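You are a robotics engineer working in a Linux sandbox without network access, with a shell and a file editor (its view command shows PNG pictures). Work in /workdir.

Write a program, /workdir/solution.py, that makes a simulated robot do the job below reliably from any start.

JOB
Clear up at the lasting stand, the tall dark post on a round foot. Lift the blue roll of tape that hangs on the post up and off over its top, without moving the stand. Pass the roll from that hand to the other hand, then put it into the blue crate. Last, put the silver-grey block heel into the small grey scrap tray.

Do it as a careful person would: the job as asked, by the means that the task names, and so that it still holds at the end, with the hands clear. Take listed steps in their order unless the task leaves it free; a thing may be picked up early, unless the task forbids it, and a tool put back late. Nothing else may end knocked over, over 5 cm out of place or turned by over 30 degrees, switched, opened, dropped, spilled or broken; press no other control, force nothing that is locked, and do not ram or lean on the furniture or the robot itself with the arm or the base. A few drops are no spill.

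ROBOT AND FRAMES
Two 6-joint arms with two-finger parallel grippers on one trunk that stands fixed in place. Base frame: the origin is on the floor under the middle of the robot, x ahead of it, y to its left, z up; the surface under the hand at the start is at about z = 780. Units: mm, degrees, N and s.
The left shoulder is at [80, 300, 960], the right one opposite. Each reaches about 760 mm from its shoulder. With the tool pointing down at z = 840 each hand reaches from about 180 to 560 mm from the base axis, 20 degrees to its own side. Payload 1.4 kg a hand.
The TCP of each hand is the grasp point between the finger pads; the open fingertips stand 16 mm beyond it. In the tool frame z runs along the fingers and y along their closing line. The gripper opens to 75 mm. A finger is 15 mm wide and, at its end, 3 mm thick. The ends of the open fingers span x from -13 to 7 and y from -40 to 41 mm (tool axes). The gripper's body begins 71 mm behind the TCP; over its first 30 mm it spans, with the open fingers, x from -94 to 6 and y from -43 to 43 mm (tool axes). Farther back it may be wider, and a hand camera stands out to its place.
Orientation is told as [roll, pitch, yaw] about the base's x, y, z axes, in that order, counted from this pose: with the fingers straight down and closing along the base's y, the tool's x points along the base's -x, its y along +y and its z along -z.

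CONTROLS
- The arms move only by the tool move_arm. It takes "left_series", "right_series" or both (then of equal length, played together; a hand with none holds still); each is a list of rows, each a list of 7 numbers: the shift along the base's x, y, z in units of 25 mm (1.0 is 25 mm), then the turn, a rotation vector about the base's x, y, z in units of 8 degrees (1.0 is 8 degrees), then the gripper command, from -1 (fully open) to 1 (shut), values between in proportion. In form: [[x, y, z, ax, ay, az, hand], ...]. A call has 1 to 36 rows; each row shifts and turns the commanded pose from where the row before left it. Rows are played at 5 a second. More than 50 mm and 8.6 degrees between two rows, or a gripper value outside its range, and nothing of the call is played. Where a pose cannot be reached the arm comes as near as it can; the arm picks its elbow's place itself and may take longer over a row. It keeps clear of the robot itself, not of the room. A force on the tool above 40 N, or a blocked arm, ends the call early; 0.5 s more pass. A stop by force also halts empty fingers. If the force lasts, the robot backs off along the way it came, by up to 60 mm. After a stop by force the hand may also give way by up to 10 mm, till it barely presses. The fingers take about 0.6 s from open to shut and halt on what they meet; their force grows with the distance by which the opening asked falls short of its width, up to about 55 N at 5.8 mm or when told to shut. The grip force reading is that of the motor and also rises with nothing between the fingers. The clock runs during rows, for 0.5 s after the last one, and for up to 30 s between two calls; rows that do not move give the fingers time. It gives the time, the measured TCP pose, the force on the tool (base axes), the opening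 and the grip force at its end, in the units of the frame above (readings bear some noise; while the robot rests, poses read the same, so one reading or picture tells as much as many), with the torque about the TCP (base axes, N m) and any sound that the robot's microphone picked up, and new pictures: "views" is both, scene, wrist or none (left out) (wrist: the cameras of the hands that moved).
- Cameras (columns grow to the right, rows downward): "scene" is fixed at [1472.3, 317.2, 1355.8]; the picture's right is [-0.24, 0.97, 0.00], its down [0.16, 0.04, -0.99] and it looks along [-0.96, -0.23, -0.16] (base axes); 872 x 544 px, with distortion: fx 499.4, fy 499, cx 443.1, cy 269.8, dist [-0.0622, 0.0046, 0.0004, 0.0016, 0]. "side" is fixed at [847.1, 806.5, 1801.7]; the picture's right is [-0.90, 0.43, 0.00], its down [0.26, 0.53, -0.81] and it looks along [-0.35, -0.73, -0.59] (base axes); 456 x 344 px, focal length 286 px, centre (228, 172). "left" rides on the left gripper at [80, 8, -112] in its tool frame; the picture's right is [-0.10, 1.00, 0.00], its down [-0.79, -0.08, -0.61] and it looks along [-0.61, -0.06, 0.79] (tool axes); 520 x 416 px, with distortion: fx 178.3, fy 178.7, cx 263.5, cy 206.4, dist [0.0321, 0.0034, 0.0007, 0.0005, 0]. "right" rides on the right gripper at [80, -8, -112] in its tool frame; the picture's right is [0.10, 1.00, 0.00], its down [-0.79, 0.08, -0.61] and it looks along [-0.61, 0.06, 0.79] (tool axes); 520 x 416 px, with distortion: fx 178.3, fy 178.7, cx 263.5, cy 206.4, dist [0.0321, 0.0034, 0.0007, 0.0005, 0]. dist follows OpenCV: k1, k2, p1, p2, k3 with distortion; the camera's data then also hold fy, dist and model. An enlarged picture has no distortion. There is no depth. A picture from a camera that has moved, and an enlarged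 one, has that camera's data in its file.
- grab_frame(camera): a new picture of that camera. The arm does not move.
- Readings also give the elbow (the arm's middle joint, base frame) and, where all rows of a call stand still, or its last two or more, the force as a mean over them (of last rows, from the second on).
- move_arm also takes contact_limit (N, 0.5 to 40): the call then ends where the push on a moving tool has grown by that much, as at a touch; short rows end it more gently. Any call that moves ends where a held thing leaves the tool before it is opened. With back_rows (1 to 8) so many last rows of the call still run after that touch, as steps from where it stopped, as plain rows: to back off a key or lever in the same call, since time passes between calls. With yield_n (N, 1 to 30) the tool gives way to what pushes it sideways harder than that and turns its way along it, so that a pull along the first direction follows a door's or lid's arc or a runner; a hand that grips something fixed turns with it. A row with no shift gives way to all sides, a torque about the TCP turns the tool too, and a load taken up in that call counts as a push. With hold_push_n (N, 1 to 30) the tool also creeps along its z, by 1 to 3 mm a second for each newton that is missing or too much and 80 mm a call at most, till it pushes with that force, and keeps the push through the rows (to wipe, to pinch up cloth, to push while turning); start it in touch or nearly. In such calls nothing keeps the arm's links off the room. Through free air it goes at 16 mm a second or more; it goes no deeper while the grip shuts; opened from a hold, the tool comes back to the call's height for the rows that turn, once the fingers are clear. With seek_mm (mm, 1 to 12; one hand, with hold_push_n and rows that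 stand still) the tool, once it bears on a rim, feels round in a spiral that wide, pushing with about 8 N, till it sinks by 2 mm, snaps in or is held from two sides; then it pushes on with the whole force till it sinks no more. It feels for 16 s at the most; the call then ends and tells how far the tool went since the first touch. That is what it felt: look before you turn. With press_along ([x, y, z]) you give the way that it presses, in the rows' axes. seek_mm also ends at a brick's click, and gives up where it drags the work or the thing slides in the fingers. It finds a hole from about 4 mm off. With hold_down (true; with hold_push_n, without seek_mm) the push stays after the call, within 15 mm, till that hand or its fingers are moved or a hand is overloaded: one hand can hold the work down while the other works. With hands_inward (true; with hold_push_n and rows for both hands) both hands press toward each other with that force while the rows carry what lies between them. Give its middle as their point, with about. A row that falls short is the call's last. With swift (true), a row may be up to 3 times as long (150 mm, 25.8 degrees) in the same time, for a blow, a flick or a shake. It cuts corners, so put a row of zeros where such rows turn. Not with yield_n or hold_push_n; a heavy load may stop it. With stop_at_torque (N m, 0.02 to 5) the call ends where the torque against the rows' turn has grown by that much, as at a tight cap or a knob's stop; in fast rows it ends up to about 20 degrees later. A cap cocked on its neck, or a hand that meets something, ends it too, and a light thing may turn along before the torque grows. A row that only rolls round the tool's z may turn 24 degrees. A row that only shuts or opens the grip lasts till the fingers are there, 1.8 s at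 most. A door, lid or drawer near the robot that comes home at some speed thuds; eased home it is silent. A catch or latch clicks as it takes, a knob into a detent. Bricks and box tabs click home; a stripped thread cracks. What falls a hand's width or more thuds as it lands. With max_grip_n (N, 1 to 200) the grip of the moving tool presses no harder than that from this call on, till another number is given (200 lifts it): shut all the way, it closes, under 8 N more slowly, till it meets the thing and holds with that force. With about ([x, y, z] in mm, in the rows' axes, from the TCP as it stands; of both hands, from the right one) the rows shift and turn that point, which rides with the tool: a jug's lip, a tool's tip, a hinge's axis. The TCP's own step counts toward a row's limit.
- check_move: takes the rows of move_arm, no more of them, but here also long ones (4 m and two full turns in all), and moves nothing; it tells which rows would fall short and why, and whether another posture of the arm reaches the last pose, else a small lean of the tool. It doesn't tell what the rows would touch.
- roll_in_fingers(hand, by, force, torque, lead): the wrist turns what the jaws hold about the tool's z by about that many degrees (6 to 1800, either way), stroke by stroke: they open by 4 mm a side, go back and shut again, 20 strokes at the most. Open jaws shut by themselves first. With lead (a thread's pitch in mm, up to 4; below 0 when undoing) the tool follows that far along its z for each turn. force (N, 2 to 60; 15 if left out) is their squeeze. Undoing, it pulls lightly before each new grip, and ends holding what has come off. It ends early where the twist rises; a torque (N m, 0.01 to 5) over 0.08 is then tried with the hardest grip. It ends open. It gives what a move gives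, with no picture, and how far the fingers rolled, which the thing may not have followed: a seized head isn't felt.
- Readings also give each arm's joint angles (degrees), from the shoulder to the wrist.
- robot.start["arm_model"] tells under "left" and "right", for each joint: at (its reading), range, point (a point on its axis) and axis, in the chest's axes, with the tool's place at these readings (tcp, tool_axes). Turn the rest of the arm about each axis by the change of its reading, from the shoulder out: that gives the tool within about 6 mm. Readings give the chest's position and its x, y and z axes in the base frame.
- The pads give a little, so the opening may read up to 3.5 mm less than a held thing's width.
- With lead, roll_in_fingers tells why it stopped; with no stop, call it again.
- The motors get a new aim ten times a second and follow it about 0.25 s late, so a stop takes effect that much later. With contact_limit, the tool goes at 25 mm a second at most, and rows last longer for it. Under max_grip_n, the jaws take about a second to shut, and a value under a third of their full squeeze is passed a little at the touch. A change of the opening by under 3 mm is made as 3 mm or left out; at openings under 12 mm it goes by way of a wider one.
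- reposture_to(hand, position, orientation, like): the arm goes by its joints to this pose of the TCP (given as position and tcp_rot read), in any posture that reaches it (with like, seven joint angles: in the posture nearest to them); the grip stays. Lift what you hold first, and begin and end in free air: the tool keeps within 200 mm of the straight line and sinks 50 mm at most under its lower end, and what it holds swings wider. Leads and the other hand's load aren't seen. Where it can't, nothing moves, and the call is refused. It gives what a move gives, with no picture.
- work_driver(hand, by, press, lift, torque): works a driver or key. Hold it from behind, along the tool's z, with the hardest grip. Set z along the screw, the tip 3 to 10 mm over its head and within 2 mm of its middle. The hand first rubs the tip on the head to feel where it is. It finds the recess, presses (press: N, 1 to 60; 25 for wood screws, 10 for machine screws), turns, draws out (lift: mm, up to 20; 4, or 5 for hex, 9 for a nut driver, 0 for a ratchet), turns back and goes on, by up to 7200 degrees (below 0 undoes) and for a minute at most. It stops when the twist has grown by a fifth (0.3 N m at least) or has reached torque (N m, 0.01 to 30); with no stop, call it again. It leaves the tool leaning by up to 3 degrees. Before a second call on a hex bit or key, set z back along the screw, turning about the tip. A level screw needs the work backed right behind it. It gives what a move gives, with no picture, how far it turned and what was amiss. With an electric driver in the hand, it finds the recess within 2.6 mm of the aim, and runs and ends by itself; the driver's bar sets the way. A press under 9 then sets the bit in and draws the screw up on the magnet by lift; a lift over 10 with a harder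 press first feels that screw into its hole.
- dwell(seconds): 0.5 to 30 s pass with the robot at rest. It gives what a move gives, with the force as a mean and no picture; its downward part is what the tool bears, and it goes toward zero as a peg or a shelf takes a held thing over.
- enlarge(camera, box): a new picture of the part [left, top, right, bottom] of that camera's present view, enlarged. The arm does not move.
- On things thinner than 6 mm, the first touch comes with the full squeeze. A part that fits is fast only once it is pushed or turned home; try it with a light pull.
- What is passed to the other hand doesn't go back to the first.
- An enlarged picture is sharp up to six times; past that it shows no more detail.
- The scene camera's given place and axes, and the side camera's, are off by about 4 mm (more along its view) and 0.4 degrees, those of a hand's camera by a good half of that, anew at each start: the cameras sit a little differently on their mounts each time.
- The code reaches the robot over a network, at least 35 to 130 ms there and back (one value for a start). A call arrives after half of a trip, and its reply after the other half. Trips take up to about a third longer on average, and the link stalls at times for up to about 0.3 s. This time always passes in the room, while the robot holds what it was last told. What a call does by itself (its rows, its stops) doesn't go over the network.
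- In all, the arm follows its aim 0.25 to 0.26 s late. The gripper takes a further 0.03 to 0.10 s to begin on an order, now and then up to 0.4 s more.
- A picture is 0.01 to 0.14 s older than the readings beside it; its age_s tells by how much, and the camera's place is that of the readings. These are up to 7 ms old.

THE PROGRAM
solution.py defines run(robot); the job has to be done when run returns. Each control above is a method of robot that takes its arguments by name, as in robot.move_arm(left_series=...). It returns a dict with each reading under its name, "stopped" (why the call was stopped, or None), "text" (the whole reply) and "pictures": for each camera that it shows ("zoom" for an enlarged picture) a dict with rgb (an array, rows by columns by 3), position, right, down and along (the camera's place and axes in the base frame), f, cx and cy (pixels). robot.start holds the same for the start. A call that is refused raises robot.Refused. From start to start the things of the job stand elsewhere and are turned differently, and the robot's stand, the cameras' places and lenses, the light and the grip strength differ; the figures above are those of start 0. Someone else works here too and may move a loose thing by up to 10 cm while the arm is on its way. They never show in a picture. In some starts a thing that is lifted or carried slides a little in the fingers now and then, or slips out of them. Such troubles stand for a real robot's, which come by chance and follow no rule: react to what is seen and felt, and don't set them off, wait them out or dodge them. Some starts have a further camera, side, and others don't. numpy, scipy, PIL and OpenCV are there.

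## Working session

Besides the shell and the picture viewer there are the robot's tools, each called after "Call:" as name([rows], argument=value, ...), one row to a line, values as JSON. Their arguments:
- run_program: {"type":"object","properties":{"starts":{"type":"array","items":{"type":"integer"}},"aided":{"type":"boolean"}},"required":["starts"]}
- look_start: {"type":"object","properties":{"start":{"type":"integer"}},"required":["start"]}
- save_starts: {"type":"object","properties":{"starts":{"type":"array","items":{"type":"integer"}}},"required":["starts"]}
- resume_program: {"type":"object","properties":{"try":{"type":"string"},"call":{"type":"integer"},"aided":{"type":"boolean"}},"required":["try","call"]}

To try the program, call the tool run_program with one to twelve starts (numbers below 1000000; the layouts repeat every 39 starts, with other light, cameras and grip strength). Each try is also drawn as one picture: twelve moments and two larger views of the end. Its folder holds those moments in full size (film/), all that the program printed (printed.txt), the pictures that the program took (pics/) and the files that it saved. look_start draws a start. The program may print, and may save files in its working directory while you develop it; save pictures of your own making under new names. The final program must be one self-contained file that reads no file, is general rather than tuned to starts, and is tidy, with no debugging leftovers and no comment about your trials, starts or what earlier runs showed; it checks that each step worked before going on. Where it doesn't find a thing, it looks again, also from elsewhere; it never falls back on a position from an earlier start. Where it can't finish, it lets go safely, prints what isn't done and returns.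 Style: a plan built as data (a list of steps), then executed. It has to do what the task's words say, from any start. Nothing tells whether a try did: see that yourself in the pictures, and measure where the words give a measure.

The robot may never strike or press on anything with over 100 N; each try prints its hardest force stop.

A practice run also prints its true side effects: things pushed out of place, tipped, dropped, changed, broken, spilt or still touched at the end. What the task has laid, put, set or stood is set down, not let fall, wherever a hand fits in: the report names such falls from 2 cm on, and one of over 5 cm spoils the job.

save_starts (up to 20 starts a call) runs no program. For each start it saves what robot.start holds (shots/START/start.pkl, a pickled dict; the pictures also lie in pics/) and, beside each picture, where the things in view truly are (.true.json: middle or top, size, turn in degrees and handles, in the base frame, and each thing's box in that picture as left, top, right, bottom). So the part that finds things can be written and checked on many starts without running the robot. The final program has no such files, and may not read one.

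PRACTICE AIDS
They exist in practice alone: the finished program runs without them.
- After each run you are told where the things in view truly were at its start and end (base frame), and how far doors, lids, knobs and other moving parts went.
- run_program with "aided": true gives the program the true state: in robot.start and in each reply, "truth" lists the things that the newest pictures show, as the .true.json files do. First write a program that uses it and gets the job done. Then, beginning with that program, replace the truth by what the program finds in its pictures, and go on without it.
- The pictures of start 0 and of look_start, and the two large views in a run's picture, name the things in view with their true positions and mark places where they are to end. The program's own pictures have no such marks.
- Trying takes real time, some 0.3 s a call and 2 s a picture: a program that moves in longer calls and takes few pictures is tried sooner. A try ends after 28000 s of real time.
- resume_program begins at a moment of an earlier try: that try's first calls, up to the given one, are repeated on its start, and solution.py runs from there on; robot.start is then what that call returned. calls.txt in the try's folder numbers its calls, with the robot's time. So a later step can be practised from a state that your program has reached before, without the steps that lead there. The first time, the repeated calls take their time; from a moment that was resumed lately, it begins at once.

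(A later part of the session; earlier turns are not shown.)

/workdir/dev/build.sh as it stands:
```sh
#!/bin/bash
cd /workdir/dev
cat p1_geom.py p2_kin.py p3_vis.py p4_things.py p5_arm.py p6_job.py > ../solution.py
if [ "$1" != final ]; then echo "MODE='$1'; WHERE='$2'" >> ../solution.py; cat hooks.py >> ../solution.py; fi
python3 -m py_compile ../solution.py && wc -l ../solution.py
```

```bash
cd /workdir/dev; sed -n 268,305p p6_job.py; cat hooks.py; cat sm.py
```

```text
            raise Trouble(f"the {container.name} isn't where it was")
        if norm(arm.q - joints[best, 0]) > 10:
            self.travel(arm, joints[best, 0])
        target = shifted(goal, shift) @ inv(arm.hold)
        for height in (42, 28, 18):
            arm.slide(shifted(target, height * Z), pace=5)
        arm.lower_till_borne((place(arm.T) - place(target))[2])
        self.let_go(arm, np.clip(arm.width + 14, 40, OPEN), Z)


# ---------------------------------------------------------------- the job's steps

class Job(Workplace):
    """Each step can be begun anew from wherever a trouble has left things."""

    LIFT = ((6, 0), (22, 0), (45, 6), (PIN_HEIGHT + 45, 15))  # the roll's heights over the cap, and its tilts there

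    def __init__(self, robot):
        super().__init__(robot)
        self.giver = self.taker = None
        self.anchors, self.passed = {}, False

    def raise_hands(self):
        for arm in self.arms.values():
            if place(arm.T)[2] < BENCH_HEIGHT + 200:
                outward = heading(bearing(place(arm.T) - arm.chain.base) + 90)
                high = on_bench(place(arm.T)) + 260 * Z
                arm.slide(pose(high, rot(-28 * outward) @ axes(-Z, arm.T[:3, 1])), pace=15)
            arm.slide(arm.chain.forward(FOLDED), pace=20)

    def anchor(self, thing, name):
        """Note where a thing is, and how surely. A container stands level on the bench."""
        shift, lean = (7, 1.0) if name in self.fixed else (40, 5.0)
        if isinstance(thing, Container):
            thing.stand_on_bench()
            self.anchors[thing] = Anchor(thing.T, np.array([shift, shift, 5, 0.2, 0.2, 0.2]))
        else:
            self.anchors[thing] = Anchor(thing.T, np.array([shift] * 3 + [lean] * 3))


# ================= dev hooks
import pickle, traceback, time, sys
np.set_printoptions(precision=1,suppress=True,linewidth=200)
_F=open('log.txt','w'); _L=[]; _N=[0]; _J=[]
def log(*a): print(*a,file=_F,flush=True)
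def _caller(k=2):
    f=sys._getframe(k); n=[]
    while f and len(n)<3:
        if f.f_code.co_name not in('w','<genexpr>','<lambda>','<listcomp>'): n.append(f.f_code.co_name)
        f=f.f_back
    return '<'.join(n)
class _R:
    def __init__(s,r): s._r=r; s.start=r.start; s.Refused=r.Refused; s.n=0; s.last=r.start; s.truth={t['name']:t for t in r.start.get('truth',[])}
    def __getattr__(s,k):
        def f(**kw):
            r=getattr(s._r,k)(**kw); s.n+=1
            if 'time_s' in r: s.last=r
            for t in r.get('truth',[]): s.truth[t['name']]=t
            if r.get('stopped'): log('   STOPPED',r['stopped'])
            for key in r:
                if 'sound' in key or 'heard' in key or 'hand ' in key: log('   ',key,r[key])
            return r
        return f
_read=Arm.read
def w(s,r): _read(s,r); s.force=np.array(r[s.side+'_ft_force'])
Arm.read=w
_send=Arm.send
def w(s,poses,rest=2,**o):
    try: return _send(s,poses,rest,**o)
    finally:
        qa=s.chain.inverse(s.aim,s.joints)[0]; _J.append((s.side,qa,s.joints,s.force,_caller()))
        log('#%d t%.0f'%(s.robot.n,s.robot.last['time_s']),s.side[0],_caller(),len(poses),place(s.T),'lag',gap(s.reading,s.aim),'F',s.force,'w',s.width)
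Arm.send=w
_learn=Arm.learn
def w(s,*a):
    r=_learn(s,*a); log('  offset',s.side,s.offset); return r
Arm.learn=w
_view=Workplace.view
def w(s,name,*a):
    v=_view(s,name,*a); v.name=name; v.n=s.robot.n; v.fits=[]; v.who=_caller(); v.truth=dict(s.robot.truth); _flush(); _L.append(v); return v
Workplace.view=w
_fit=View.fit
def w(v,shape,T,*a):
    f=_fit(v,shape,T,*a)
    if hasattr(v,'fits'): v.fits.append((shape,T,f))
    return f
View.fit=w
_names={id(v):k for k,v in list(globals().items()) if isinstance(v,Shape)}
_P=[]
def _flush():
    while _L:
        v=_L.pop(); img=v.rgb[...,::-1].copy(); tag=''; rec={}
        for sh in {id(f[0]):f[0] for f in v.fits if f[0] is not TAPE}.values():
            _,T,f=max([f for f in v.fits if f[0] is sh],key=lambda f:f[2].score); nm=_names[id(sh)]; tag+='_'+nm; rec[nm]=([g for g in v.fits if g[0] is sh][0][1],f.T,f.score)
            P,_,_,d,_=v.match(sh,f.T,1)
            for u,k in zip(v.project(P),d): cv2.circle(img,(int(u[0]*16),int(u[1]*16)),14,(0,255,255) if k<1.6 else (0,0,255),-1,cv2.LINE_AA,4)
            log('  see#%d'%v.n,v.name,v.who,nm,'%.2f'%f.score,place(f.T),'n',f.T[:3,2].round(2).tolist(),'d',gap([g for g in v.fits if g[0] is sh][0][1],f.T))
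            cv2.putText(img,'%d %s %s %.2f'%(v.n,v.name,nm,f.score),(4,16*len(rec)),0,.5,(0,255,0),1)
        cv2.imwrite('o%03d%s.jpg'%(v.n,tag),img)
        _P.append(dict(n=v.n,name=v.name,who=v.who,rgb=v.rgb,T=v.T,K=v.K,dist=v.dist,f=v.f,fits=rec,truth=v.truth))
_send2=Arm.send
def w(s,*a,**k): _flush(); return _send2(s,*a,**k)
Arm.send=w
_init=Trouble.__init__
def w(s,m): _flush(); log('TROUBLE',m); _init(s,m)
Trouble.__init__=w
_run=run
def run(robot):
    t=time.process_time()
    try: _run(_R(robot))
    except Exception: print(traceback.format_exc()[-700:]); log(traceback.format_exc())
    _flush(); log('cpu',time.process_time()-t); pickle.dump((_P,_J),open('log.pkl','wb'))
# ---- sabotage
_done=set()
def _once(k):
    if k in _done: return False
    _done.add(k); return True
def _drop(arm,step=None):
    if step is not None: arm.slide(moved(arm.T,step))
    th=arm.load; arm.load=None; log('SABOTAGE drop',th.name); arm.set_opening(OPEN); arm.send([],rest=5)
    arm.send(glide(arm.aim,backed(arm.aim,0 if step is None else 45))); arm.load=th; arm.set_opening(0)
def _seed(job): return np.random.default_rng(int(abs(job.robot.start['pictures']['scene']['position'][0])*10))
if MODE=='topple':
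    _sd=Workplace.set_down
    def w(s,arm,*a):
        if arm.load is s.heel and _once('h'):
            ax=unit(np.cross(arm.T[:3,1],Z)); arm.slide(moved(arm.T,[-10,0,5,*(rotvec(rot(ax*_seed(s).choice([-40,40]))))])); _drop(arm,[0,0,-22,0,0,0])
        return _sd(s,arm,*a)
    Workplace.set_down=w
if MODE=='rolldrop':
    _sp=Job.slide_on_post; _co=Job.check_hold; _n=[0]
    def w(s,*a):
        _sp(s,*a); _n[0]+=1
        if _n[0]==s.when: _drop(s.giver)
    Job.slide_on_post=w
    def w(s,arm):
        who=sys._getframe(1).f_code.co_name
        if not hasattr(s,'when'): s.when=_seed(s).choice([2,4,6,7]); s.kind=WHERE or _seed(s).choice(['give','take','crate']); log('SABOTAGE plan',s.when,s.kind)
        if arm.load is s.roll:
            if who=='offer_and_take' and s.kind=='give' and _once('r'): _drop(arm)
            if who=='set_down' and s.kind=='take' and _once('r'): _drop(arm)
            if who=='set_down' and s.kind=='crate' and not _once('c') and _once('r'): _drop(arm)
        return _co(s,arm)
    Job.check_hold=w
if MODE=='nofixed':
    _i=Workplace.__init__
    def w(s,r): _i(s,r); s.fixed=[]
    Workplace.__init__=w
import sys,re,glob,collections
import numpy as np
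for d in [d for a in sys.argv[1:] for d in sorted(glob.glob(f'/workdir/runs/{a}*'))]:
    L=open(d+'/log.txt').read().split('\n'); sc=collections.defaultdict(list); F=[]; lag=[]
    for l in L:
        m=re.match(r'\s+see#(\d+) (\w+) (\S+) (\w+) ([\d.]+)',l)
        if m: sc[m[4][0]+('f' if m[2] in('scene','side') else 'h' if 'check_hold' in m[3] else '')].append(int(float(m[5])*100))
        m=re.match(r'#(\d+) t\d+ \w (\S+) .*lag \[(.*?)\] F \[(.*?)\]',l)
        if m: F.append((round(np.linalg.norm([float(x) for x in m[4].split()])),m[1])); lag.append((round(np.linalg.norm([float(x) for x in m[3].split()[:3]])),m[1]))
    print(d.split('/')[-1],'F%d#%s'%max(F),'lag%d#%s'%max(lag),' '.join(k+':'+','.join(map(str,v if len(v)<5 else sorted(v)[:3])) for k,v in sc.items()))
    for i,l in enumerate(L):
        if re.search('SABOT|TROUBLE|STOPPED|sound|heard|Error',l): print('    ',next((x.split()[0] for x in L[i::-1] if x[:1]=='#'),''),l.strip()[:170])
```

```bash
cd /workdir/dev; cat p4_things.py
```

```text
# ---------------------------------------------------------------- the job's things

BENCH_HEIGHT = 780.0

Grips = namedtuple("Grips", "poses opening widths")  # tool poses in a thing's frame; the least and most width


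def on_bench(point):
    return np.array([*point[:2], BENCH_HEIGHT])


def best_of(fits):
    return max(fits, key=lambda fit: fit.score)


def upward(T):
    """The z axis of a pose, reversed if it points down."""
    return T[:3, 2] * (1 if T[2, 2] >= 0 else -1)


def levelled(T):
    return pose(place(T), tilt_to(upward(T)).T @ T[:3, :3])


class Thing:
    """A thing of the job and its pose as last seen.

    A fit counts from the score `good` on, or from `fair` on where the thing is expected;
    `size` is the radius that an enlarged picture of it should cover, `distances` how far off it is seen best.
    """

    name, shape, good, fair, size = "", None, 0.5, 0.5, None
    spread, reach, distances = (15, 15, 10, 1.5, 1.5, 15), 6, (220, 340)

    def __init__(self):
        self.T, self.astray = None, False  # astray: it is no longer there

    @property
    def known(self):
        return self.T is not None and not self.astray

    @property
    def frame(self):
        """The frame that its grips are given in."""
        return self.T

    def rests(self):
        """The rotations that it may be set down with: level or, failing that, as it is."""
        return [levelled(self.T)[:3, :3], self.T[:3, :3]]

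    def can_be(self, T):
        return True

    def fit(self, view, T):
        return view.fit(self.shape, T, self.spread, self.reach)

    def starts(self, view, T):
        """Where to begin fits of a thing that is near this pose."""
        return [levelled(T)] + [view.upright_guesses(self.shape, place(T) + dz * Z, 40, 1)[0] for dz in (-8, 0, 8)]

    def refine(self, view, T):
        """The best fit near this pose."""
        return best_of(self.fit(view, start) for start in self.starts(view, T))

    def candidates(self, view, bench):
        """Fits anywhere over the bench, the best first."""
        kept = []
        for fit in sorted((self.fit(view, T) for T in self.guesses(view, bench)), key=lambda fit: -fit.score):
            if self.can_be(fit.T) and all(norm(place(fit.T) - place(other.T)) > 30 for other in kept):
                kept.append(fit)
        return kept


class Post(Thing):
    """The stand; its x axis points to the wing screw, on which the roll's high side rests."""

    name, shape, good, size = "stand", POST, 0.38, 95.0
    spread, reach = (6, 6, 8, 2, 2, 0.1), 4
    HEIGHT, FOOT_RADIUS, FOOT_HEIGHT = 500.0, 165.0, 11.0

    @staticmethod
    def under(roll):
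        """Where the post's top must be for the roll to hang like this."""
        return pose(place(roll), rot(bearing(-upward(roll)) * Z)) @ pose([-4, 0, 45])

    def starts(self, view, T):
        return [shifted(T, dz * Z) for dz in (0, -8, 8)]

    def threads(self, roll):
        x, y, z = place(roll.T) - place(self.T)
        return np.hypot(x, y) < ROLL_HOLE and -150 < z < PIN_HEIGHT + ROLL_WIDTH

    def solids(self):
        T = self.T
        return [tube(T, 17, -self.HEIGHT, 0), tube(T, 25, -CAP_HEIGHT, 0), tube(T, 5, 0, PIN_HEIGHT),
                box(T @ pose([33, 0, -45]), [18, 8, 15]),
                tube(T, self.FOOT_RADIUS, -self.HEIGHT, self.FOOT_HEIGHT - self.HEIGHT)]


class Roll(Thing):
    name, shape, good, fair, size = "roll", ROLL, 0.62, 0.58, 95.0
    spread, reach = (30, 30, 30, 25, 25, 25), 4
    WALL = (ROLL_RADIUS + ROLL_HOLE) / 2
    balls = np.column_stack([WALL * heading(np.arange(0, 360, 30)), np.full(12, 16.0)])

    @staticmethod
    def hangs(T, within=10):
        """Whether it is tilted as it is when it rests on the post's wing screw."""
        return abs(norm(rotvec(tilt_to(upward(T)))) - 41) < within

    def can_be(self, T):
        """At first it hangs on the post; later it can also lie on something, or be near where it was."""
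        height = T[2, 3] - BENCH_HEIGHT
        hanging = abs(height - Post.HEIGHT + 45) < 90 and self.hangs(T, 20)
        return hanging or self.T is not None and (-50 < height < 80 or norm(place(T) - place(self.T)) < 80)

    def onto_blue(self, view, T):
        return view.fit(TAPE, T, self.spread, 12).T

    def starts(self, view, T):
        """Its outline hardly tells to which side it leans, so both are tried."""
        ray = unit(place(T) - view.eye)
        face = T[:3, 2] * -np.sign(T[:3, 2] @ ray)
        long, mirror = unit(np.cross(ray, face)), 2 * np.degrees(np.arcsin(ray @ face))
        return [T] + [self.onto_blue(view, pose(place(T), rot(tilt * long) @ T[:3, :3]))
                      for tilt in (0, 12, -12, 25, mirror, mirror - 12)]

    def guesses(self, view, bench):
        return [self.onto_blue(view, T) for T in view.roll_guesses()
                if norm((place(T) - bench)[:2]) < 700 and self.can_be(T)]

    def solids(self):
        return [tube(self.T, ROLL_RADIUS, -ROLL_WIDTH / 2, ROLL_WIDTH / 2, ROLL_HOLE)]

    @staticmethod
    def by_faces():
        """From outside, a finger on either face."""
        angle, side = grid(np.arange(0, 360, 10), [1, -1])
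        out = heading(angle)
        return Grips(pose((ROLL_RADIUS - 2) * out, axes(-out, side[:, None] * Z)), 60.0, (18.0, 29.0))

    @classmethod
    def by_wall(cls, pitches, sides=(1, -1)):
        """From either face, the upper first, a finger in the hole and one outside."""
        angle, side, face, pitch = grid(np.arange(0, 360, 15), sides, [1, -1], pitches)
        out, up = heading(angle), face[:, None] * Z
        square = pose(cls.WALL * out + (ROLL_WIDTH / 2 - 3) * up, axes(-up, side[:, None] * out))
        return Grips(square @ pose(5 * X, rot(-pitch[:, None] * Y)), 45.0, (12.0, 26.0))

    def grips(self):
        return [self.by_wall([20, 30, 40]), self.by_faces()]


class Heel(Thing):
    name, shape, good, size = "heel", HEEL, 0.6, 70.0
    spread = (15, 15, 10, 4, 4, 15)
    balls = np.array([(x, y, 13, 15) for x in (-15, 12) for y in (-15, 15)] + [(0, 0, -5, 21)], float)
    TOPPLED = Rotation.from_euler("zyz", np.column_stack(
        grid(range(0, 360, 60), [22, 45, 70, 90, 180], range(0, 360, 15))), degrees=True).as_matrix()

    @staticmethod
    def stands(T):
        return T[2, 2] > 0.98

    @property
    def frame(self):
        """Upright, and turned with its flat side or, if it lies on a side, with its axis."""
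        x, _, z = self.T[:3, :3].T
        return pose(place(self.T), rot(bearing(x if abs(z[2]) > 0.8 else z) * Z))

    def rests(self):
        turn = self.T[:3, :3]
        return [tilt_to(turn[:, 2]).T @ turn, turn]

    def fit(self, view, T):
        return view.fit(HEEL, T, self.spread if self.stands(T) else (15, 15, 15, 25, 25, 25), self.reach)

    def refine(self, view, T):
        """Toppled, it can lie any way; the best fits are shaken to get them out of false matches."""
        if self.stands(T):
            return super().refine(view, T)
        fits, starts = [], [T] + view.turned_guesses(HEEL, self.TOPPLED, place(T), 40, 16)
        for shakes in np.random.default_rng(0).normal(0, [3, 3, 3, 15, 15, 15], (5, 16, 6)):
            fits = sorted(fits + [self.fit(view, start) for start in starts], key=lambda fit: -fit.score)[:4]
            starts = [moved(fit.T, shake) for fit, shake in zip(cycle(fits), shakes)]
        return fits[0]

    def guesses(self, view, bench):
        """It stands on the bench or the stand's foot; once astray, it may have toppled near where it was."""
        level = bench + (HEEL_SIZE[2] / 2 + 7) * Z
        guesses = view.upright_guesses(HEEL, level, 450, 6)
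        for x, y in zip(*grid([-120, 0, 120], [-120, 0, 120])) if self.astray else ():
            guesses += view.turned_guesses(HEEL, self.TOPPLED, place(self.T) * [1, 1, 0] + [x, y, level[2]], 64, 4)
        return guesses

    def solids(self):
        return [tube(self.T, 33, -HEEL_SIZE[2] / 2, HEEL_SIZE[2] / 2)]

    def grips(self):
        """From above, and deep, since it tapers and would drop out of the fingertips if it slid; best square on."""
        kinds, any_pitch = [], [-48, -35, -20, -10, 0, 10, 20, 30, 40, 48, 56]
        for skews, pitches in (([-10, 0, 10], [10, 20, 30, 40, 48]), (range(-24, 25, 12), any_pitch),
                               (range(-40, 41, 10), any_pitch)):
            side, skew, pitch = grid(range(0, 360, 90), skews, pitches)
            tools = pose(7 * Z, axes(-Z, heading(side + skew)) @ rot(-pitch[:, None] * Y))
            kinds.append(Grips(tools, OPEN, (28.0, 66.0)))
        return kinds


class Container(Thing):
    """An open box. Its origin is the middle of its rim; `area` is how far off the middle a thing may be put."""

    outside, wall, bottom, area = (0, 0, 0), 0.0, 0.0, (0, 0)

    @property
    def known(self):
        """It may be shifted, but it can't fall or roll away."""
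        return self.T is not None

    def stand_on_bench(self):
        self.T = levelled(pose(on_bench(place(self.T)) + self.outside[2] * Z, self.T[:3, :3]))

    def solids(self):
        return walls(self.T, *self.outside, self.wall)

    def spots(self):
        x, y = grid(*(np.linspace(-half, half, 3 + 2 * int(half / 30)) for half in self.area))
        return apply(self.T, np.column_stack([x, y, np.full(len(x), self.bottom - self.outside[2])]))

    def holds(self, thing):
        x, y, z = apply(inv(self.T), [place(thing.T)])[0]
        return abs(x) < self.outside[0] / 2 - 15 and abs(y) < self.outside[1] / 2 - 15 and z < 75 - self.outside[2]


class Crate(Container):
    name, shape, good, fair = "crate", CRATE, 0.48, 0.45
    spread, reach, distances = (30, 30, 20, 4, 4, 8), 20, (380, 600)
    outside, wall, bottom, area = CRATE_SIZE, 12.0, 4.0, (118, 58)

    def starts(self, view, T):
        return [T]

    def guesses(self, view, bench):
        return view.upright_guesses(CRATE, bench + CRATE_SIZE[2] * Z, 600, 8)


class Tray(Container):
    name, shape, good, fair, size = "tray", TRAY, 0.6, 0.52, 115.0
    outside, wall, bottom, area = TRAY_SIZE, 3.0, 4.0, (14, 4)

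    def guesses(self, view, bench):
        return [T for dz in (-8, 8) for T in view.upright_guesses(TRAY, bench + (TRAY_SIZE[2] + dz) * Z, 450, 4)]
```

```bash
cd /workdir/dev; cat p5_arm.py
```

```text
# ---------------------------------------------------------------- moving an arm

ROW_UNITS = np.array([25.0, 25.0, 25.0, 8.0, 8.0, 8.0])
MAX_ROWS = 36
FOLDED = np.array([0.0, -25.0, 120.0, 50.0, 90.0, 0.0])  # high and close to the shoulder
HANGING = np.array([0.0, 27.0, 93.0, 60.0, 90.0, 0.0])  # the fingers point down at the bench
JOINT_DOUBT = 4.0  # how far off a joint's reading may be
TOOL_DOUBT = np.array([2.5, 2.5, 2.5, 3.5, 3.5, 3.5])  # together they turn a hanging tool, but hardly shift it

Anchor = namedtuple("Anchor", "T doubt")  # a pose and how far off it may be, per axis


class Trouble(Exception):
    """Something didn't go as meant; the step has to be begun anew."""


class Cramped(Trouble):
    """The hand has no room for what it is to do."""


class Arm:
    """One arm. Its joints read a little wrong; it learns by how much from what its camera sees."""

    def __init__(self, robot, side):
        self.robot, self.side = robot, side
        self.chain = Chain(robot.start, side)
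        self.offset, self.sightings = np.zeros(6), []
        self.read(robot.start)
        self.aim, self.opening = self.reading, OPEN
        self.load = self.hold = self.widths = None  # the thing in the fingers, its pose there, its widths
        self.mount = inv(self.reading) @ Camera(robot.start["pictures"][side]).T

    def read(self, reply):
        def value(name):
            return np.array(reply[f"{self.side}_{name}"], float)
        turn = Rotation.from_euler("xyz", value("tcp_rot"), degrees=True).as_matrix()
        self.reading = pose(value("position"), turn @ TOOL_DOWN)
        self.joints = self.chain.inverse(self.reading, value("joint angles")[JOINTS])[0]
        self.width = float(value("gripper_width"))

    @property
    def q(self):
        return self.joints + self.offset

    @property
    def T(self):
        return self.chain.forward(self.q)

    def learn(self, anchor, fit):
        """Take in that the camera saw a thing whose true pose is roughly known. Returns its pose as now reckoned."""
        blur = np.linalg.inv(fit.info + 1e-3 * np.eye(6)) + np.diag([2.0] * 3 + [0.6] * 3) ** 2
        in_tool = inv(self.T) @ fit.T
        self.sightings.append((anchor, self.joints, in_tool, np.linalg.inv(np.linalg.cholesky(blur))))
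        anchors = {id(sighting[0]): sighting[0] for sighting in self.sightings}

        def misfit(x):
            errors = dict(zip(anchors, x[6:].reshape(-1, 6)))
            parts = [x[:6] / JOINT_DOUBT, gap(*self.chain.forward(np.array([HANGING, HANGING + x[:6]]))) / TOOL_DOUBT]
            parts += [errors[key] / anchors[key].doubt for key in anchors]
            for known, joints, seen, weight in self.sightings:
                T, truth = self.chain.forward(joints + x[:6]) @ seen, moved(known.T, errors[id(known)])
                lean = np.cross(truth[:3, 2], T[:3, 2]) * np.sign(truth[:3, 2] @ T[:3, 2])
                parts.append(weight @ np.concatenate([place(T) - place(truth), np.degrees(lean)]))
            return np.concatenate(parts)
        self.offset = least_squares(misfit, np.zeros(6 + 6 * len(anchors)), loss="soft_l1", f_scale=2).x[:6]
        return self.T @ in_tool

    def cover(self, opening=None, load=None, hold=None):
        """Balls in the tool frame that cover the hand and its load, as it is or as given."""
        if opening is None:
            opening, load, hold = self.width, self.load, self.hold
        carried = [np.column_stack([apply(hold, load.balls[:, :3]), load.balls[:, 3]])] if load else []
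        return np.concatenate([hand_balls(opening), *carried])

    def room(self, q, cover, obstacles):
        """The gap between each ball of the arm and each obstacle."""
        centres, radii = self.chain.balls(q, cover)
        return np.stack([distance(centres) - radii for distance in obstacles], -1).reshape(*q.shape[:-1], -1)

    def rate(self, poses, cover, obstacles, enough=40.0):
        """Marks for rows of poses: the least gap in mm, less where joints near their limits. Also the joints."""
        marks, joints = np.full(len(poses), float(enough)), np.zeros(poses.shape[:2] + (6,))
        alive = np.arange(len(poses))
        for k in range(poses.shape[1]):
            q, slack = self.chain.inverse(poses[alive, k], joints[alive, k - 1] if k else None)
            reached = slack >= 4
            marks[alive[~reached]] = -np.inf
            alive, q, slack = alive[reached], q[reached], slack[reached]
            if not len(alive):
                break
            joints[alive, k] = q
            marks[alive] = np.min([marks[alive], slack, self.room(q, cover, obstacles).min(-1)], 0)
        return marks, joints

    def send(self, poses, rest=2):
        """Command poses in the frame of the readings, then rest for some rows."""
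        poses = [self.aim, *poses]
        poses = np.array(poses + poses[-1:] * rest)
        for first in range(0, len(poses) - 1, MAX_ROWS):
            part = poses[first:first + MAX_ROWS + 1]
            rows = [[*map(float, step), 1 - 2 * self.opening / OPEN] for step in gap(part[:-1], part[1:]) / ROW_UNITS]
            reply = self.robot.move_arm(**{f"{self.side}_series": rows})
            why = reply["stopped"] or next((key for key in reply if "out of reach" in key), None)
            self.read(self.robot.dwell(seconds=1.0) if why else reply)
            self.aim = self.reading if why else part[-1]
            self.feel_load()
            if why:
                raise Trouble(f"the {self.side} arm stopped: {why}")

    def feel_load(self):
        """Carry the load's pose along, and notice if the fingers have lost it."""
        thing = self.load
        if thing:
            thing.T = self.T @ self.hold
            if self.width < self.widths[0]:
                self.load, thing.astray = None, True
                raise Trouble(f"the {thing.name} has left the {self.side} hand")

    def set_opening(self, opening):
        self.opening = opening
        self.send([], rest=5)

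    def slide(self, target, pace=10.0):
        """Go straight to a pose; the command leads the tool by as much as it does now."""
        lag = gap(self.reading, self.aim)
        if norm(lag[:3]) > 35:
            self.send(glide(self.aim, self.reading))
            raise Trouble(f"the {self.side} arm is held back")
        q, slack = self.chain.inverse(glide(self.T, target, pace, pace / 3), self.q)
        if np.isinf(slack).any():
            raise Trouble(f"the {self.side} arm can't reach")
        self.send(moved(self.chain.forward(q - self.offset), lag))

    def settle(self, target, within):
        """Make up for the joints' friction till the tool is so many mm from a pose."""
        for _ in range(3):
            miss = gap(self.T, target)
            if norm(miss * [1, 1, 1, 1.5, 1.5, 1.5]) > within:
                self.slide(moved(self.T, 0.8 * miss))

    def lower_till_borne(self, expected):
        """Go on down in short steps till the load rests on something, about `expected` mm below."""
        top, stalls = place(self.T)[2], 0
        while stalls < 2 and top - place(self.T)[2] < expected + 25:
            before = place(self.T)[2]
            self.send([shifted(self.aim, -4 * Z)], rest=1)
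            stalls = stalls + 1 if before - place(self.T)[2] < 1.5 else 0
            if top - place(self.T)[2] < expected - 12 and gap(self.reading, self.aim)[2] > -22:
                stalls = 0
        self.send([shifted(self.aim, 7 * Z)], rest=1)

    def travel(self, goal, obstacles, rng, margin=40.0):
        """Go to these joints along a curve that keeps clear of the obstacles."""
        start, cover = self.q, self.cover()
        least = np.minimum(self.room(np.array([start, goal]), cover, obstacles).min(0) - 4, margin / 2)

        def curve(handles, count):
            t = np.linspace(0, 1, count)[:, None]
            first, second = handles[..., None, 0, :], handles[..., None, 1, :]
            return (1 - t) ** 3 * start + 3 * t * (1 - t) * ((1 - t) * first + t * second) + t ** 3 * goal

        def cost(handles):
            q = curve(handles, 28)
            room = self.room(q, cover, obstacles)
            tight = np.maximum(margin - room, 0).max(-1) ** 2 / 10 + 300 * np.maximum(least + 1 - room, 0).max(-1)
            return tight.mean(-1) + norm(np.diff(q, axis=-2) * [2, 2, 2, 1, 1, 0.3]).sum(-1) / 5

        straight = start + np.outer([1 / 3, 2 / 3], goal - start)
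        for scatter in (20, 40, 60):
            elite, spread = straight[None], np.full((2, 6), scatter)
            for _ in range(8):
                trials = np.concatenate([elite, rng.normal(elite.mean(0), spread, (40, 2, 6))])
                trials = np.clip(trials, self.chain.low + 4, self.chain.high - 4)
                elite = trials[np.argsort(cost(trials))[:6]]
                spread = 0.4 * spread + 0.7 * elite.std(0)
            q = curve(elite[0], 200)
            if (self.room(q, cover, obstacles) >= least).all():
                poses = self.chain.forward(q - self.offset)
                run = np.cumsum(norm(gap(poses[:-1], poses[1:]) / [22, 22, 22, 5, 5, 5]))
                count = int(run[-1]) + 5
                speeds = np.minimum(np.minimum(np.arange(1, count + 1) / 3, np.arange(count, 0, -1) / 5), 1)
                rows = np.searchsorted(run, run[-1] * np.cumsum(speeds) / speeds.sum() - 1e-9)
                return self.send(poses[rows + 1], rest=2)
        raise Trouble(f"the {self.side} arm finds no free way")
```

```bash
cd /workdir/dev; export OMP_NUM_THREADS=1; ./build.sh; mkdir -p old4; cp p*.py hooks.py old4/; python3 -c "print([n%39 for n in (101,142,183,224,265,306,347,388)])"
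```

```text
1698 ../solution.py
[23, 25, 27, 29, 31, 33, 35, 37]
```

Call:
run_program(starts=[183,400,401,402,403,404,405,406])

```text
start 183: the program ran to its end; ended at 230 s after 135 calls; force stops 0; side effects: none; picture: runs/022_start183/film.png
truly, at the start (base frame, mm): masking tape middle [513.0, -441.0, 1235.0], turned -92.0 degrees; last crate middle [590.0, 150.0, 865.0], turned 0.0 degrees; block heel middle [493.0, -336.0, 816.0], turned -32.0 degrees; scrap tray middle [387.0, -126.0, 800.0], turned -88.0 degrees; staple carton flap middle [449.0, 445.0, 782.0], turned to 86.0 degrees (shut 0.0, open 88.0); staple strip middle [486.0, 480.0, 784.0], turned -147.0 degrees; insole board offcut middle [404.0, -166.0, 785.0], turned -22.0 degrees; staple strip middle [498.0, 467.0, 784.0], turned -147.0 degrees; staple carton middle [505.0, 481.0, 791.0], turned -147.0 degrees; magazine cover middle [495.0, 523.0, 799.0], slid to 0.0 (shut 0.0, open 105.0); air coupler middle [392.0, 571.0, 800.0], turned 99.0 degrees; lasting stand middle [511.0, -445.0, 1015.0], turned -90.0 degrees; insole board offcut middle [373.0, -127.0, 785.0], turned -7.0 degrees; insole board offcut middle [402.0, -86.0, 785.0], turned -40.0 degrees; stapler trigger middle [536.0, 593.0, 800.0], turned to -0.0 degrees (shut 0.0, open 24.0); air stapler middle [507.0, 594.0, 801.0], turned 99.0 degrees
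truly, at the end (base frame, mm): masking tape middle [622.0, 150.0, 796.0], turned 78.0 degrees; last crate middle [590.0, 150.0, 865.0], turned 0.0 degrees; block heel middle [396.0, -121.0, 811.0], turned 21.0 degrees; scrap tray middle [387.0, -126.0, 800.0], turned -88.0 degrees; insole board offcut middle [404.0, -166.0, 785.0], turned -22.0 degrees; insole board offcut middle [373.0, -127.0, 785.0], turned -7.0 degrees; lasting stand middle [511.0, -445.0, 1015.0], turned -90.0 degrees; staple carton flap middle [449.0, 445.0, 782.0], turned to 86.0 degrees (shut 0.0, open 88.0); insole board offcut middle [402.0, -86.0, 785.0], turned -39.0 degrees; stand wing screw middle [536.0, -415.0, 1235.0], turned to 0.4 degrees (shut 0.0, open 180.0); staple carton middle [505.0, 481.0, 791.0], turned -147.0 degrees; stand pin middle [511.0, -445.0, 1268.0], turned to 0.5 degrees (shut 0.0, open 360.0); air coupler middle [392.0, 571.0, 800.0], turned 99.0 degrees; magazine cover middle [495.0, 523.0, 799.0], slid to 0.0 (shut 0.0, open 105.0); stapler trigger middle [536.0, 593.0, 800.0], turned to -0.0 degrees (shut 0.0, open 24.0); air stapler middle [507.0, 594.0, 801.0], turned 99.0 degrees
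truly, parts that move: staple carton flap turns from 0 (shut) to 88 (open) degrees: 86 at the start, 86 to 86 on the way, 86 at the end; magazine cover slides from 0 (shut) to 105 (open) mm: 0 at the start, 0 to 0 on the way, 0 at the end; stapler trigger turns from 0 (shut) to 24 (open) degrees: -0 at the start, -0 to -0 on the way, -0 at the end; stand wing screw turns from 0 (shut) to 180 (open) degrees: 0.4 at the start, 0.4 to 0.4 on the way, 0.4 at the end; stand pin turns from 0 (shut) to 360 (open) degrees: 0.5 at the start, 0.5 to 0.5 on the way, 0.5 at the end; safety foot slides from 0 (shut) to 5 (open) mm: -0 at the start, -0 to -0 on the way, -0 at the end
Done: the roll is in the crate and the heel in the tray.

start 400: the program ran to its end; ended at 246 s after 137 calls; force stops 0; side effects: none; picture: runs/022_start400/film.png
truly, at the start (base frame, mm): masking tape middle [513.0, -341.0, 1235.0], turned -92.0 degrees; last crate middle [590.0, 250.0, 865.0], turned 0.0 degrees; block heel middle [493.0, -236.0, 816.0], turned -32.0 degrees; scrap tray middle [434.0, -53.0, 800.0], turned 166.0 degrees; lasting stand middle [511.0, -345.0, 1015.0], turned -90.0 degrees; staple carton flap middle [449.0, 545.0, 782.0], turned to 86.0 degrees (shut 0.0, open 88.0); insole board offcut middle [391.0, -59.0, 785.0], turned -127.0 degrees; staple carton middle [505.0, 581.0, 791.0], turned -147.0 degrees; insole board offcut middle [437.0, -39.0, 785.0], turned -112.0 degrees; magazine cover middle [495.0, 623.0, 799.0], slid to 0.0 (shut 0.0, open 105.0); air coupler middle [392.0, 671.0, 800.0], turned 99.0 degrees; sponge middle [550.0, -610.0, 796.0]; stapler trigger middle [536.0, 693.0, 800.0], turned to -0.0 degrees (shut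 0.0, open 24.0); two-strap shoe last middle [720.0, 650.0, 832.0], turned 77.0 degrees; stand wing screw middle [536.0, -315.0, 1235.0], turned to 0.4 degrees (shut 0.0, open 180.0); air stapler middle [507.0, 694.0, 801.0], turned 99.0 degrees
truly, at the end (base frame, mm): masking tape middle [598.0, 255.0, 796.0], turned 67.0 degrees; last crate middle [590.0, 250.0, 865.0], turned 0.0 degrees; block heel middle [438.0, -50.0, 812.0], turned 70.0 degrees; scrap tray middle [434.0, -53.0, 800.0], turned 166.0 degrees; lasting stand middle [511.0, -345.0, 1015.0], turned -90.0 degrees; stand wing screw middle [536.0, -315.0, 1235.0], turned to 0.4 degrees (shut 0.0, open 180.0); stand pin middle [511.0, -345.0, 1268.0], turned to 0.5 degrees (shut 0.0, open 360.0); insole board offcut middle [391.0, -59.0, 785.0], turned -127.0 degrees; insole board offcut middle [468.0, -78.0, 785.0], turned -145.0 degrees; staple carton flap middle [449.0, 545.0, 782.0], turned to 86.0 degrees (shut 0.0, open 88.0); staple strip middle [498.0, 567.0, 784.0], turned -147.0 degrees; staple strip middle [486.0, 580.0, 784.0], turned -147.0 degrees; staple carton middle [505.0, 581.0, 791.0], turned -147.0 degrees; magazine cover middle [495.0, 623.0, 799.0], slid to 0.0 (shut 0.0, open 105.0); air coupler middle [392.0, 671.0, 800.0], turned 99.0 degrees
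truly, parts that move: staple carton flap turns from 0 (shut) to 88 (open) degrees: 86 at the start, 86 to 86 on the way, 86 at the end; magazine cover slides from 0 (shut) to 105 (open) mm: 0 at the start, 0 to 0 on the way, 0 at the end; stapler trigger turns from 0 (shut) to 24 (open) degrees: -0 at the start, -0 to -0 on the way, -0 at the end; stand wing screw turns from 0 (shut) to 180 (open) degrees: 0.4 at the start, 0.3 to 0.4 on the way, 0.4 at the end; stand pin turns from 0 (shut) to 360 (open) degrees: 0.5 at the start, 0.5 to 0.5 on the way, 0.5 at the end
Done: the roll is in the crate and the heel in the tray.

start 401: the program ran to its end; ended at 254 s after 146 calls; force stops 0; side effects: none; picture: runs/022_start401/film.png
truly, at the start (base frame, mm): masking tape middle [563.0, -241.0, 1235.0], turned -92.0 degrees; last crate middle [640.0, 350.0, 865.0], turned 0.0 degrees; block heel middle [543.0, -136.0, 816.0], turned -32.0 degrees; scrap tray middle [584.0, 79.0, 800.0], turned -21.0 degrees; lasting stand middle [561.0, -245.0, 1015.0], turned -90.0 degrees; sponge middle [600.0, -510.0, 796.0]; insole board offcut middle [553.0, 108.0, 785.0], turned 28.0 degrees; cement brush middle [460.0, -610.0, 788.0], turned 86.0 degrees; insole board offcut middle [579.0, 66.0, 785.0], turned 61.0 degrees; cement pot middle [590.0, -630.0, 808.0], turned -90.0 degrees; stand wing screw middle [586.0, -215.0, 1235.0], turned to 0.4 degrees (shut 0.0, open 180.0); staple carton flap middle [499.0, 645.0, 782.0], turned to 86.0 degrees (shut 0.0, open 88.0); stand pin middle [561.0, -245.0, 1268.0], turned to 0.5 degrees (shut 0.0, open 360.0)
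truly, at the end (base frame, mm): masking tape middle [639.0, 315.0, 796.0], turned -14.0 degrees; last crate middle [640.0, 350.0, 865.0], turned 0.0 degrees; block heel middle [589.0, 86.0, 811.0], turned 45.0 degrees; scrap tray middle [584.0, 79.0, 800.0], turned -21.0 degrees; lasting stand middle [561.0, -245.0, 1015.0], turned -90.0 degrees; stand pin middle [561.0, -245.0, 1268.0], turned to 0.5 degrees (shut 0.0, open 360.0); stand wing screw middle [586.0, -215.0, 1235.0], turned to 0.4 degrees (shut 0.0, open 180.0); insole board offcut middle [553.0, 108.0, 785.0], turned 28.0 degrees; insole board offcut middle [579.0, 65.0, 785.0], turned 61.0 degrees; sponge middle [600.0, -510.0, 796.0]; cement brush middle [460.0, -610.0, 788.0], turned 86.0 degrees; insole board offcut middle [627.0, 80.0, 785.0], turned 46.0 degrees; staple carton flap middle [499.0, 645.0, 782.0], turned to 86.0 degrees (shut 0.0, open 88.0)
truly, parts that move: stand wing screw turns from 0 (shut) to 180 (open) degrees: 0.4 at the start, 0.4 to 0.4 on the way, 0.4 at the end; staple carton flap turns from 0 (shut) to 88 (open) degrees: 86 at the start, 86 to 86 on the way, 86 at the end; stand pin turns from 0 (shut) to 360 (open) degrees: 0.5 at the start, 0.5 to 0.5 on the way, 0.5 at the end; magazine cover slides from 0 (shut) to 105 (open) mm: 0 at the start, 0 to 0 on the way, 0 at the end
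put the heel into the tray: the heel isn't where it was
Done: the roll is in the crate and the heel in the tray.

start 402: the program ran to its end; ended at 241 s after 140 calls; force stops 0; side effects: none; picture: runs/022_start402/film.png
truly, at the start (base frame, mm): masking tape middle [513.0, -341.0, 1235.0], turned -92.0 degrees; last crate middle [590.0, 250.0, 865.0], turned 0.0 degrees; block heel middle [493.0, -236.0, 816.0], turned -32.0 degrees; scrap tray middle [500.0, -74.0, 800.0], turned 67.0 degrees; lasting stand middle [511.0, -345.0, 1015.0], turned -90.0 degrees; staple carton flap middle [449.0, 545.0, 782.0], turned to 86.0 degrees (shut 0.0, open 88.0); insole board offcut middle [470.0, -104.0, 785.0], turned 116.0 degrees; staple carton middle [505.0, 581.0, 791.0], turned -147.0 degrees; insole board offcut middle [513.0, -79.0, 785.0], turned 149.0 degrees; magazine cover middle [495.0, 623.0, 799.0], slid to 0.0 (shut 0.0, open 105.0); insole board offcut middle [501.0, -31.0, 785.0], turned 134.0 degrees; air coupler middle [392.0, 671.0, 800.0], turned 99.0 degrees; sponge middle [550.0, -610.0, 796.0]; two-strap shoe last middle [720.0, 650.0, 832.0], turned 77.0 degrees; stand wing screw middle [536.0, -315.0, 1235.0], turned to 0.4 degrees (shut 0.0, open 180.0); air stapler middle [507.0, 694.0, 801.0], turned 99.0 degrees
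truly, at the end (base frame, mm): masking tape middle [587.0, 218.0, 796.0], turned -8.0 degrees; last crate middle [590.0, 250.0, 865.0], turned 0.0 degrees; block heel middle [502.0, -70.0, 812.0], turned -23.0 degrees; scrap tray middle [500.0, -74.0, 800.0], turned 67.0 degrees; lasting stand middle [511.0, -345.0, 1015.0], turned -90.0 degrees; stand wing screw middle [536.0, -315.0, 1235.0], turned to 0.3 degrees (shut 0.0, open 180.0); stand pin middle [511.0, -345.0, 1268.0], turned to 0.5 degrees (shut 0.0, open 360.0); insole board offcut middle [470.0, -104.0, 785.0], turned 116.0 degrees; staple carton flap middle [449.0, 545.0, 782.0], turned to 86.0 degrees (shut 0.0, open 88.0); insole board offcut middle [513.0, -79.0, 785.0], turned 149.0 degrees; insole board offcut middle [501.0, -31.0, 785.0], turned 134.0 degrees; staple strip middle [498.0, 567.0, 784.0], turned -147.0 degrees; staple strip middle [486.0, 580.0, 784.0], turned -147.0 degrees; staple carton middle [505.0, 581.0, 791.0], turned -147.0 degrees; magazine cover middle [495.0, 623.0, 799.0], slid to 0.0 (shut 0.0, open 105.0); air coupler middle [392.0, 671.0, 800.0], turned 99.0 degrees
truly, parts that move: staple carton flap turns from 0 (shut) to 88 (open) degrees: 86 at the start, 86 to 86 on the way, 86 at the end; magazine cover slides from 0 (shut) to 105 (open) mm: 0 at the start, 0 to 0 on the way, 0 at the end; stand wing screw turns from 0 (shut) to 180 (open) degrees: 0.4 at the start, 0.3 to 0.4 on the way, 0.3 at the end; stand pin turns from 0 (shut) to 360 (open) degrees: 0.5 at the start, 0.5 to 0.5 on the way, 0.5 at the end
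Done: the roll is in the crate and the heel in the tray.

start 403: the program ran to its end; ended at 232 s after 136 calls; force stops 0; side effects: none; picture: runs/022_start403/film.png
truly, at the start (base frame, mm): masking tape middle [513.0, -341.0, 1235.0], turned -92.0 degrees; last crate middle [590.0, 250.0, 865.0], turned 0.0 degrees; block heel middle [493.0, -236.0, 816.0], turned -32.0 degrees; scrap tray middle [472.0, -49.0, 800.0], turned -104.0 degrees; lasting stand middle [511.0, -345.0, 1015.0], turned -90.0 degrees; staple carton flap middle [449.0, 545.0, 782.0], turned to 86.0 degrees (shut 0.0, open 88.0); insole board offcut middle [478.0, -92.0, 785.0], turned -37.0 degrees; staple carton middle [505.0, 581.0, 791.0], turned -147.0 degrees; insole board offcut middle [458.0, -46.0, 785.0], turned -22.0 degrees; insole board offcut middle [497.0, -15.0, 785.0], turned -55.0 degrees; magazine cover middle [495.0, 623.0, 799.0], slid to 0.0 (shut 0.0, open 105.0); air coupler middle [392.0, 671.0, 800.0], turned 99.0 degrees; stapler trigger middle [536.0, 693.0, 800.0], turned to -0.0 degrees (shut 0.0, open 24.0); two-strap shoe last middle [720.0, 650.0, 832.0], turned 77.0 degrees; sponge middle [550.0, -610.0, 796.0]; stand wing screw middle [536.0, -315.0, 1235.0], turned to 0.4 degrees (shut 0.0, open 180.0)
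truly, at the end (base frame, mm): masking tape middle [591.0, 248.0, 796.0], turned 61.0 degrees; last crate middle [590.0, 250.0, 865.0], turned 0.0 degrees; block heel middle [478.0, -44.0, 811.0], turned -1.0 degrees; scrap tray middle [472.0, -49.0, 800.0], turned -104.0 degrees; lasting stand middle [511.0, -345.0, 1015.0], turned -90.0 degrees; stand wing screw middle [536.0, -315.0, 1235.0], turned to 0.3 degrees (shut 0.0, open 180.0); stand pin middle [511.0, -345.0, 1268.0], turned to 0.5 degrees (shut 0.0, open 360.0); insole board offcut middle [478.0, -92.0, 785.0], turned -37.0 degrees; staple carton flap middle [449.0, 545.0, 782.0], turned to 86.0 degrees (shut 0.0, open 88.0); insole board offcut middle [458.0, -46.0, 785.0], turned -22.0 degrees; staple strip middle [498.0, 567.0, 784.0], turned -147.0 degrees; staple strip middle [486.0, 580.0, 784.0], turned -147.0 degrees; staple carton middle [505.0, 581.0, 791.0], turned -147.0 degrees; insole board offcut middle [497.0, -15.0, 785.0], turned -55.0 degrees; magazine cover middle [495.0, 623.0, 799.0], slid to 0.0 (shut 0.0, open 105.0); air coupler middle [392.0, 671.0, 800.0], turned 99.0 degrees
truly, parts that move: staple carton flap turns from 0 (shut) to 88 (open) degrees: 86 at the start, 86 to 86 on the way, 86 at the end; magazine cover slides from 0 (shut) to 105 (open) mm: 0 at the start, 0 to 0 on the way, 0 at the end; stapler trigger turns from 0 (shut) to 24 (open) degrees: -0 at the start, -0 to -0 on the way, -0 at the end; stand wing screw turns from 0 (shut) to 180 (open) degrees: 0.4 at the start, 0.3 to 0.4 on the way, 0.3 at the end; stand pin turns from 0 (shut) to 360 (open) degrees: 0.5 at the start, 0.5 to 0.5 on the way, 0.5 at the end
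Done: the roll is in the crate and the heel in the tray.

start 404: the program ran to its end; ended at 242 s after 143 calls; force stops 0; side effects: none; picture: runs/022_start404/film.png
truly, at the start (base frame, mm): masking tape middle [563.0, -291.0, 1235.0], turned -92.0 degrees; last crate middle [640.0, 300.0, 865.0], turned 0.0 degrees; block heel middle [543.0, -186.0, 816.0], turned -32.0 degrees; scrap tray middle [583.0, 20.0, 800.0], turned 130.0 degrees; lasting stand middle [561.0, -295.0, 1015.0], turned -90.0 degrees; sponge middle [600.0, -560.0, 796.0]; insole board offcut middle [596.0, -20.0, 785.0], turned 179.0 degrees; staple carton flap middle [499.0, 595.0, 782.0], turned to 86.0 degrees (shut 0.0, open 88.0); cement brush middle [460.0, -660.0, 788.0], turned 86.0 degrees; stand wing screw middle [586.0, -265.0, 1235.0], turned to 0.4 degrees (shut 0.0, open 180.0); staple strip middle [548.0, 617.0, 784.0], turned -147.0 degrees; staple strip middle [536.0, 630.0, 784.0], turned -147.0 degrees; stand pin middle [561.0, -295.0, 1268.0], turned to 0.5 degrees (shut 0.0, open 360.0); staple carton middle [555.0, 631.0, 791.0], turned -147.0 degrees; cement pot middle [590.0, -680.0, 808.0], turned -90.0 degrees
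truly, at the end (base frame, mm): masking tape middle [673.0, 306.0, 796.0], turned 36.0 degrees; last crate middle [640.0, 300.0, 865.0], turned 0.0 degrees; block heel middle [585.0, 23.0, 812.0], turned 23.0 degrees; scrap tray middle [583.0, 20.0, 800.0], turned 130.0 degrees; lasting stand middle [561.0, -295.0, 1015.0], turned -90.0 degrees; stand wing screw middle [586.0, -265.0, 1235.0], turned to 0.4 degrees (shut 0.0, open 180.0); stand pin middle [561.0, -295.0, 1268.0], turned to 0.5 degrees (shut 0.0, open 360.0); insole board offcut middle [545.0, 41.0, 785.0], turned -163.0 degrees; staple carton flap middle [499.0, 595.0, 782.0], turned to 86.0 degrees (shut 0.0, open 88.0)
truly, parts that move: staple carton flap turns from 0 (shut) to 88 (open) degrees: 86 at the start, 86 to 86 on the way, 86 at the end; stand wing screw turns from 0 (shut) to 180 (open) degrees: 0.4 at the start, 0.4 to 0.4 on the way, 0.4 at the end; stand pin turns from 0 (shut) to 360 (open) degrees: 0.5 at the start, 0.5 to 0.5 on the way, 0.5 at the end; magazine cover slides from 0 (shut) to 105 (open) mm: 0 at the start, 0 to 0 on the way, 0 at the end
Done: the roll is in the crate and the heel in the tray.

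start 405: the program ran to its end; ended at 263 s after 152 calls; force stops 0; side effects: none; picture: runs/022_start405/film.png
truly, at the start (base frame, mm): masking tape middle [563.0, -241.0, 1235.0], turned -92.0 degrees; last crate middle [640.0, 350.0, 865.0], turned 0.0 degrees; block heel middle [543.0, -136.0, 816.0], turned -32.0 degrees; scrap tray middle [501.0, 64.0, 800.0], turned -145.0 degrees; lasting stand middle [561.0, -245.0, 1015.0], turned -90.0 degrees; sponge middle [600.0, -510.0, 796.0]; insole board offcut middle [493.0, 75.0, 785.0], turned -63.0 degrees; insole board offcut middle [477.0, 28.0, 785.0], turned -78.0 degrees; cement brush middle [460.0, -610.0, 788.0], turned 86.0 degrees; insole board offcut middle [542.0, 74.0, 785.0], turned -96.0 degrees; cement pot middle [590.0, -630.0, 808.0], turned -90.0 degrees; stand wing screw middle [586.0, -215.0, 1235.0], turned to 0.4 degrees (shut 0.0, open 180.0); staple carton flap middle [499.0, 645.0, 782.0], turned to 86.0 degrees (shut 0.0, open 88.0); stand pin middle [561.0, -245.0, 1268.0], turned to 0.5 degrees (shut 0.0, open 360.0)
truly, at the end (base frame, mm): masking tape middle [628.0, 353.0, 796.0], turned 51.0 degrees; last crate middle [640.0, 350.0, 865.0], turned 0.0 degrees; block heel middle [507.0, 60.0, 811.0], turned 8.0 degrees; scrap tray middle [501.0, 64.0, 800.0], turned -145.0 degrees; lasting stand middle [561.0, -245.0, 1015.0], turned -90.0 degrees; stand pin middle [561.0, -245.0, 1268.0], turned to 0.5 degrees (shut 0.0, open 360.0); stand wing screw middle [586.0, -215.0, 1235.0], turned to 0.4 degrees (shut 0.0, open 180.0); insole board offcut middle [493.0, 75.0, 785.0], turned -63.0 degrees; insole board offcut middle [477.0,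 28.0, 785.0], turned -78.0 degrees; insole board offcut middle [542.0, 74.0, 785.0], turned -96.0 degrees; sponge middle [600.0, -510.0, 796.0]; cement brush middle [460.0, -610.0, 788.0], turned 86.0 degrees
truly, parts that move: stand wing screw turns from 0 (shut) to 180 (open) degrees: 0.4 at the start, 0.4 to 0.4 on the way, 0.4 at the end; staple carton flap turns from 0 (shut) to 88 (open) degrees: 86 at the start, 86 to 86 on the way, 86 at the end; stand pin turns from 0 (shut) to 360 (open) degrees: 0.5 at the start, 0.5 to 0.5 on the way, 0.5 at the end; magazine cover slides from 0 (shut) to 105 (open) mm: 0 at the start, 0 to 0 on the way, 0 at the end
put the heel into the tray: the heel isn't where it was
put the heel into the tray: the right arm is held back
Done: the roll is in the crate and the heel in the tray.

start 406: the program ran to its end; ended at 250 s after 143 calls; force stops 0; side effects: none; picture: runs/022_start406/film.png
truly, at the start (base frame, mm): masking tape middle [513.0, -341.0, 1235.0], turned -92.0 degrees; last crate middle [590.0, 250.0, 865.0], turned 0.0 degrees; block heel middle [493.0, -236.0, 816.0], turned -32.0 degrees; scrap tray middle [561.0, -19.0, 800.0], turned 86.0 degrees; lasting stand middle [511.0, -345.0, 1015.0], turned -90.0 degrees; staple carton flap middle [449.0, 545.0, 782.0], turned to 86.0 degrees (shut 0.0, open 88.0); insole board offcut middle [548.0, 23.0, 785.0], turned 152.0 degrees; staple carton middle [505.0, 581.0, 791.0], turned -147.0 degrees; magazine cover middle [495.0, 623.0, 799.0], slid to 0.0 (shut 0.0, open 105.0); insole board offcut middle [575.0, -20.0, 785.0], turned 167.0 degrees; insole board offcut middle [542.0, -57.0, 785.0], turned 134.0 degrees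; air coupler middle [392.0, 671.0, 800.0], turned 99.0 degrees; two-strap shoe last middle [720.0, 650.0, 832.0], turned 77.0 degrees; sponge middle [550.0, -610.0, 796.0]; stand wing screw middle [536.0, -315.0, 1235.0], turned to 0.4 degrees (shut 0.0, open 180.0); air stapler middle [507.0, 694.0, 801.0], turned 99.0 degrees
truly, at the end (base frame, mm): masking tape middle [626.0, 258.0, 796.0], turned 28.0 degrees; last crate middle [590.0, 250.0, 865.0], turned 0.0 degrees; block heel middle [562.0, -15.0, 812.0], turned 16.0 degrees; scrap tray middle [561.0, -19.0, 800.0], turned 86.0 degrees; lasting stand middle [511.0, -345.0, 1015.0], turned -90.0 degrees; stand wing screw middle [536.0, -315.0, 1235.0], turned to 0.3 degrees (shut 0.0, open 180.0); stand pin middle [511.0, -345.0, 1268.0], turned to 0.5 degrees (shut 0.0, open 360.0); staple carton flap middle [449.0, 545.0, 782.0], turned to 86.0 degrees (shut 0.0, open 88.0); staple strip middle [498.0, 567.0, 784.0], turned -147.0 degrees; staple strip middle [486.0, 580.0, 784.0], turned -147.0 degrees; staple carton middle [505.0, 581.0, 791.0], turned -147.0 degrees; insole board offcut middle [542.0, -57.0, 785.0], turned 134.0 degrees; insole board offcut middle [548.0, 23.0, 785.0], turned 152.0 degrees; magazine cover middle [495.0, 623.0, 799.0], slid to 0.0 (shut 0.0, open 105.0); air coupler middle [392.0, 671.0, 800.0], turned 99.0 degrees
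truly, parts that move: staple carton flap turns from 0 (shut) to 88 (open) degrees: 86 at the start, 86 to 86 on the way, 86 at the end; magazine cover slides from 0 (shut) to 105 (open) mm: 0 at the start, 0 to 0 on the way, 0 at the end; stand wing screw turns from 0 (shut) to 180 (open) degrees: 0.4 at the start, 0.3 to 0.4 on the way, 0.3 at the end; stand pin turns from 0 (shut) to 360 (open) degrees: 0.5 at the start, 0.5 to 0.5 on the way, 0.5 at the end
Done: the roll is in the crate and the heel in the tray.
```

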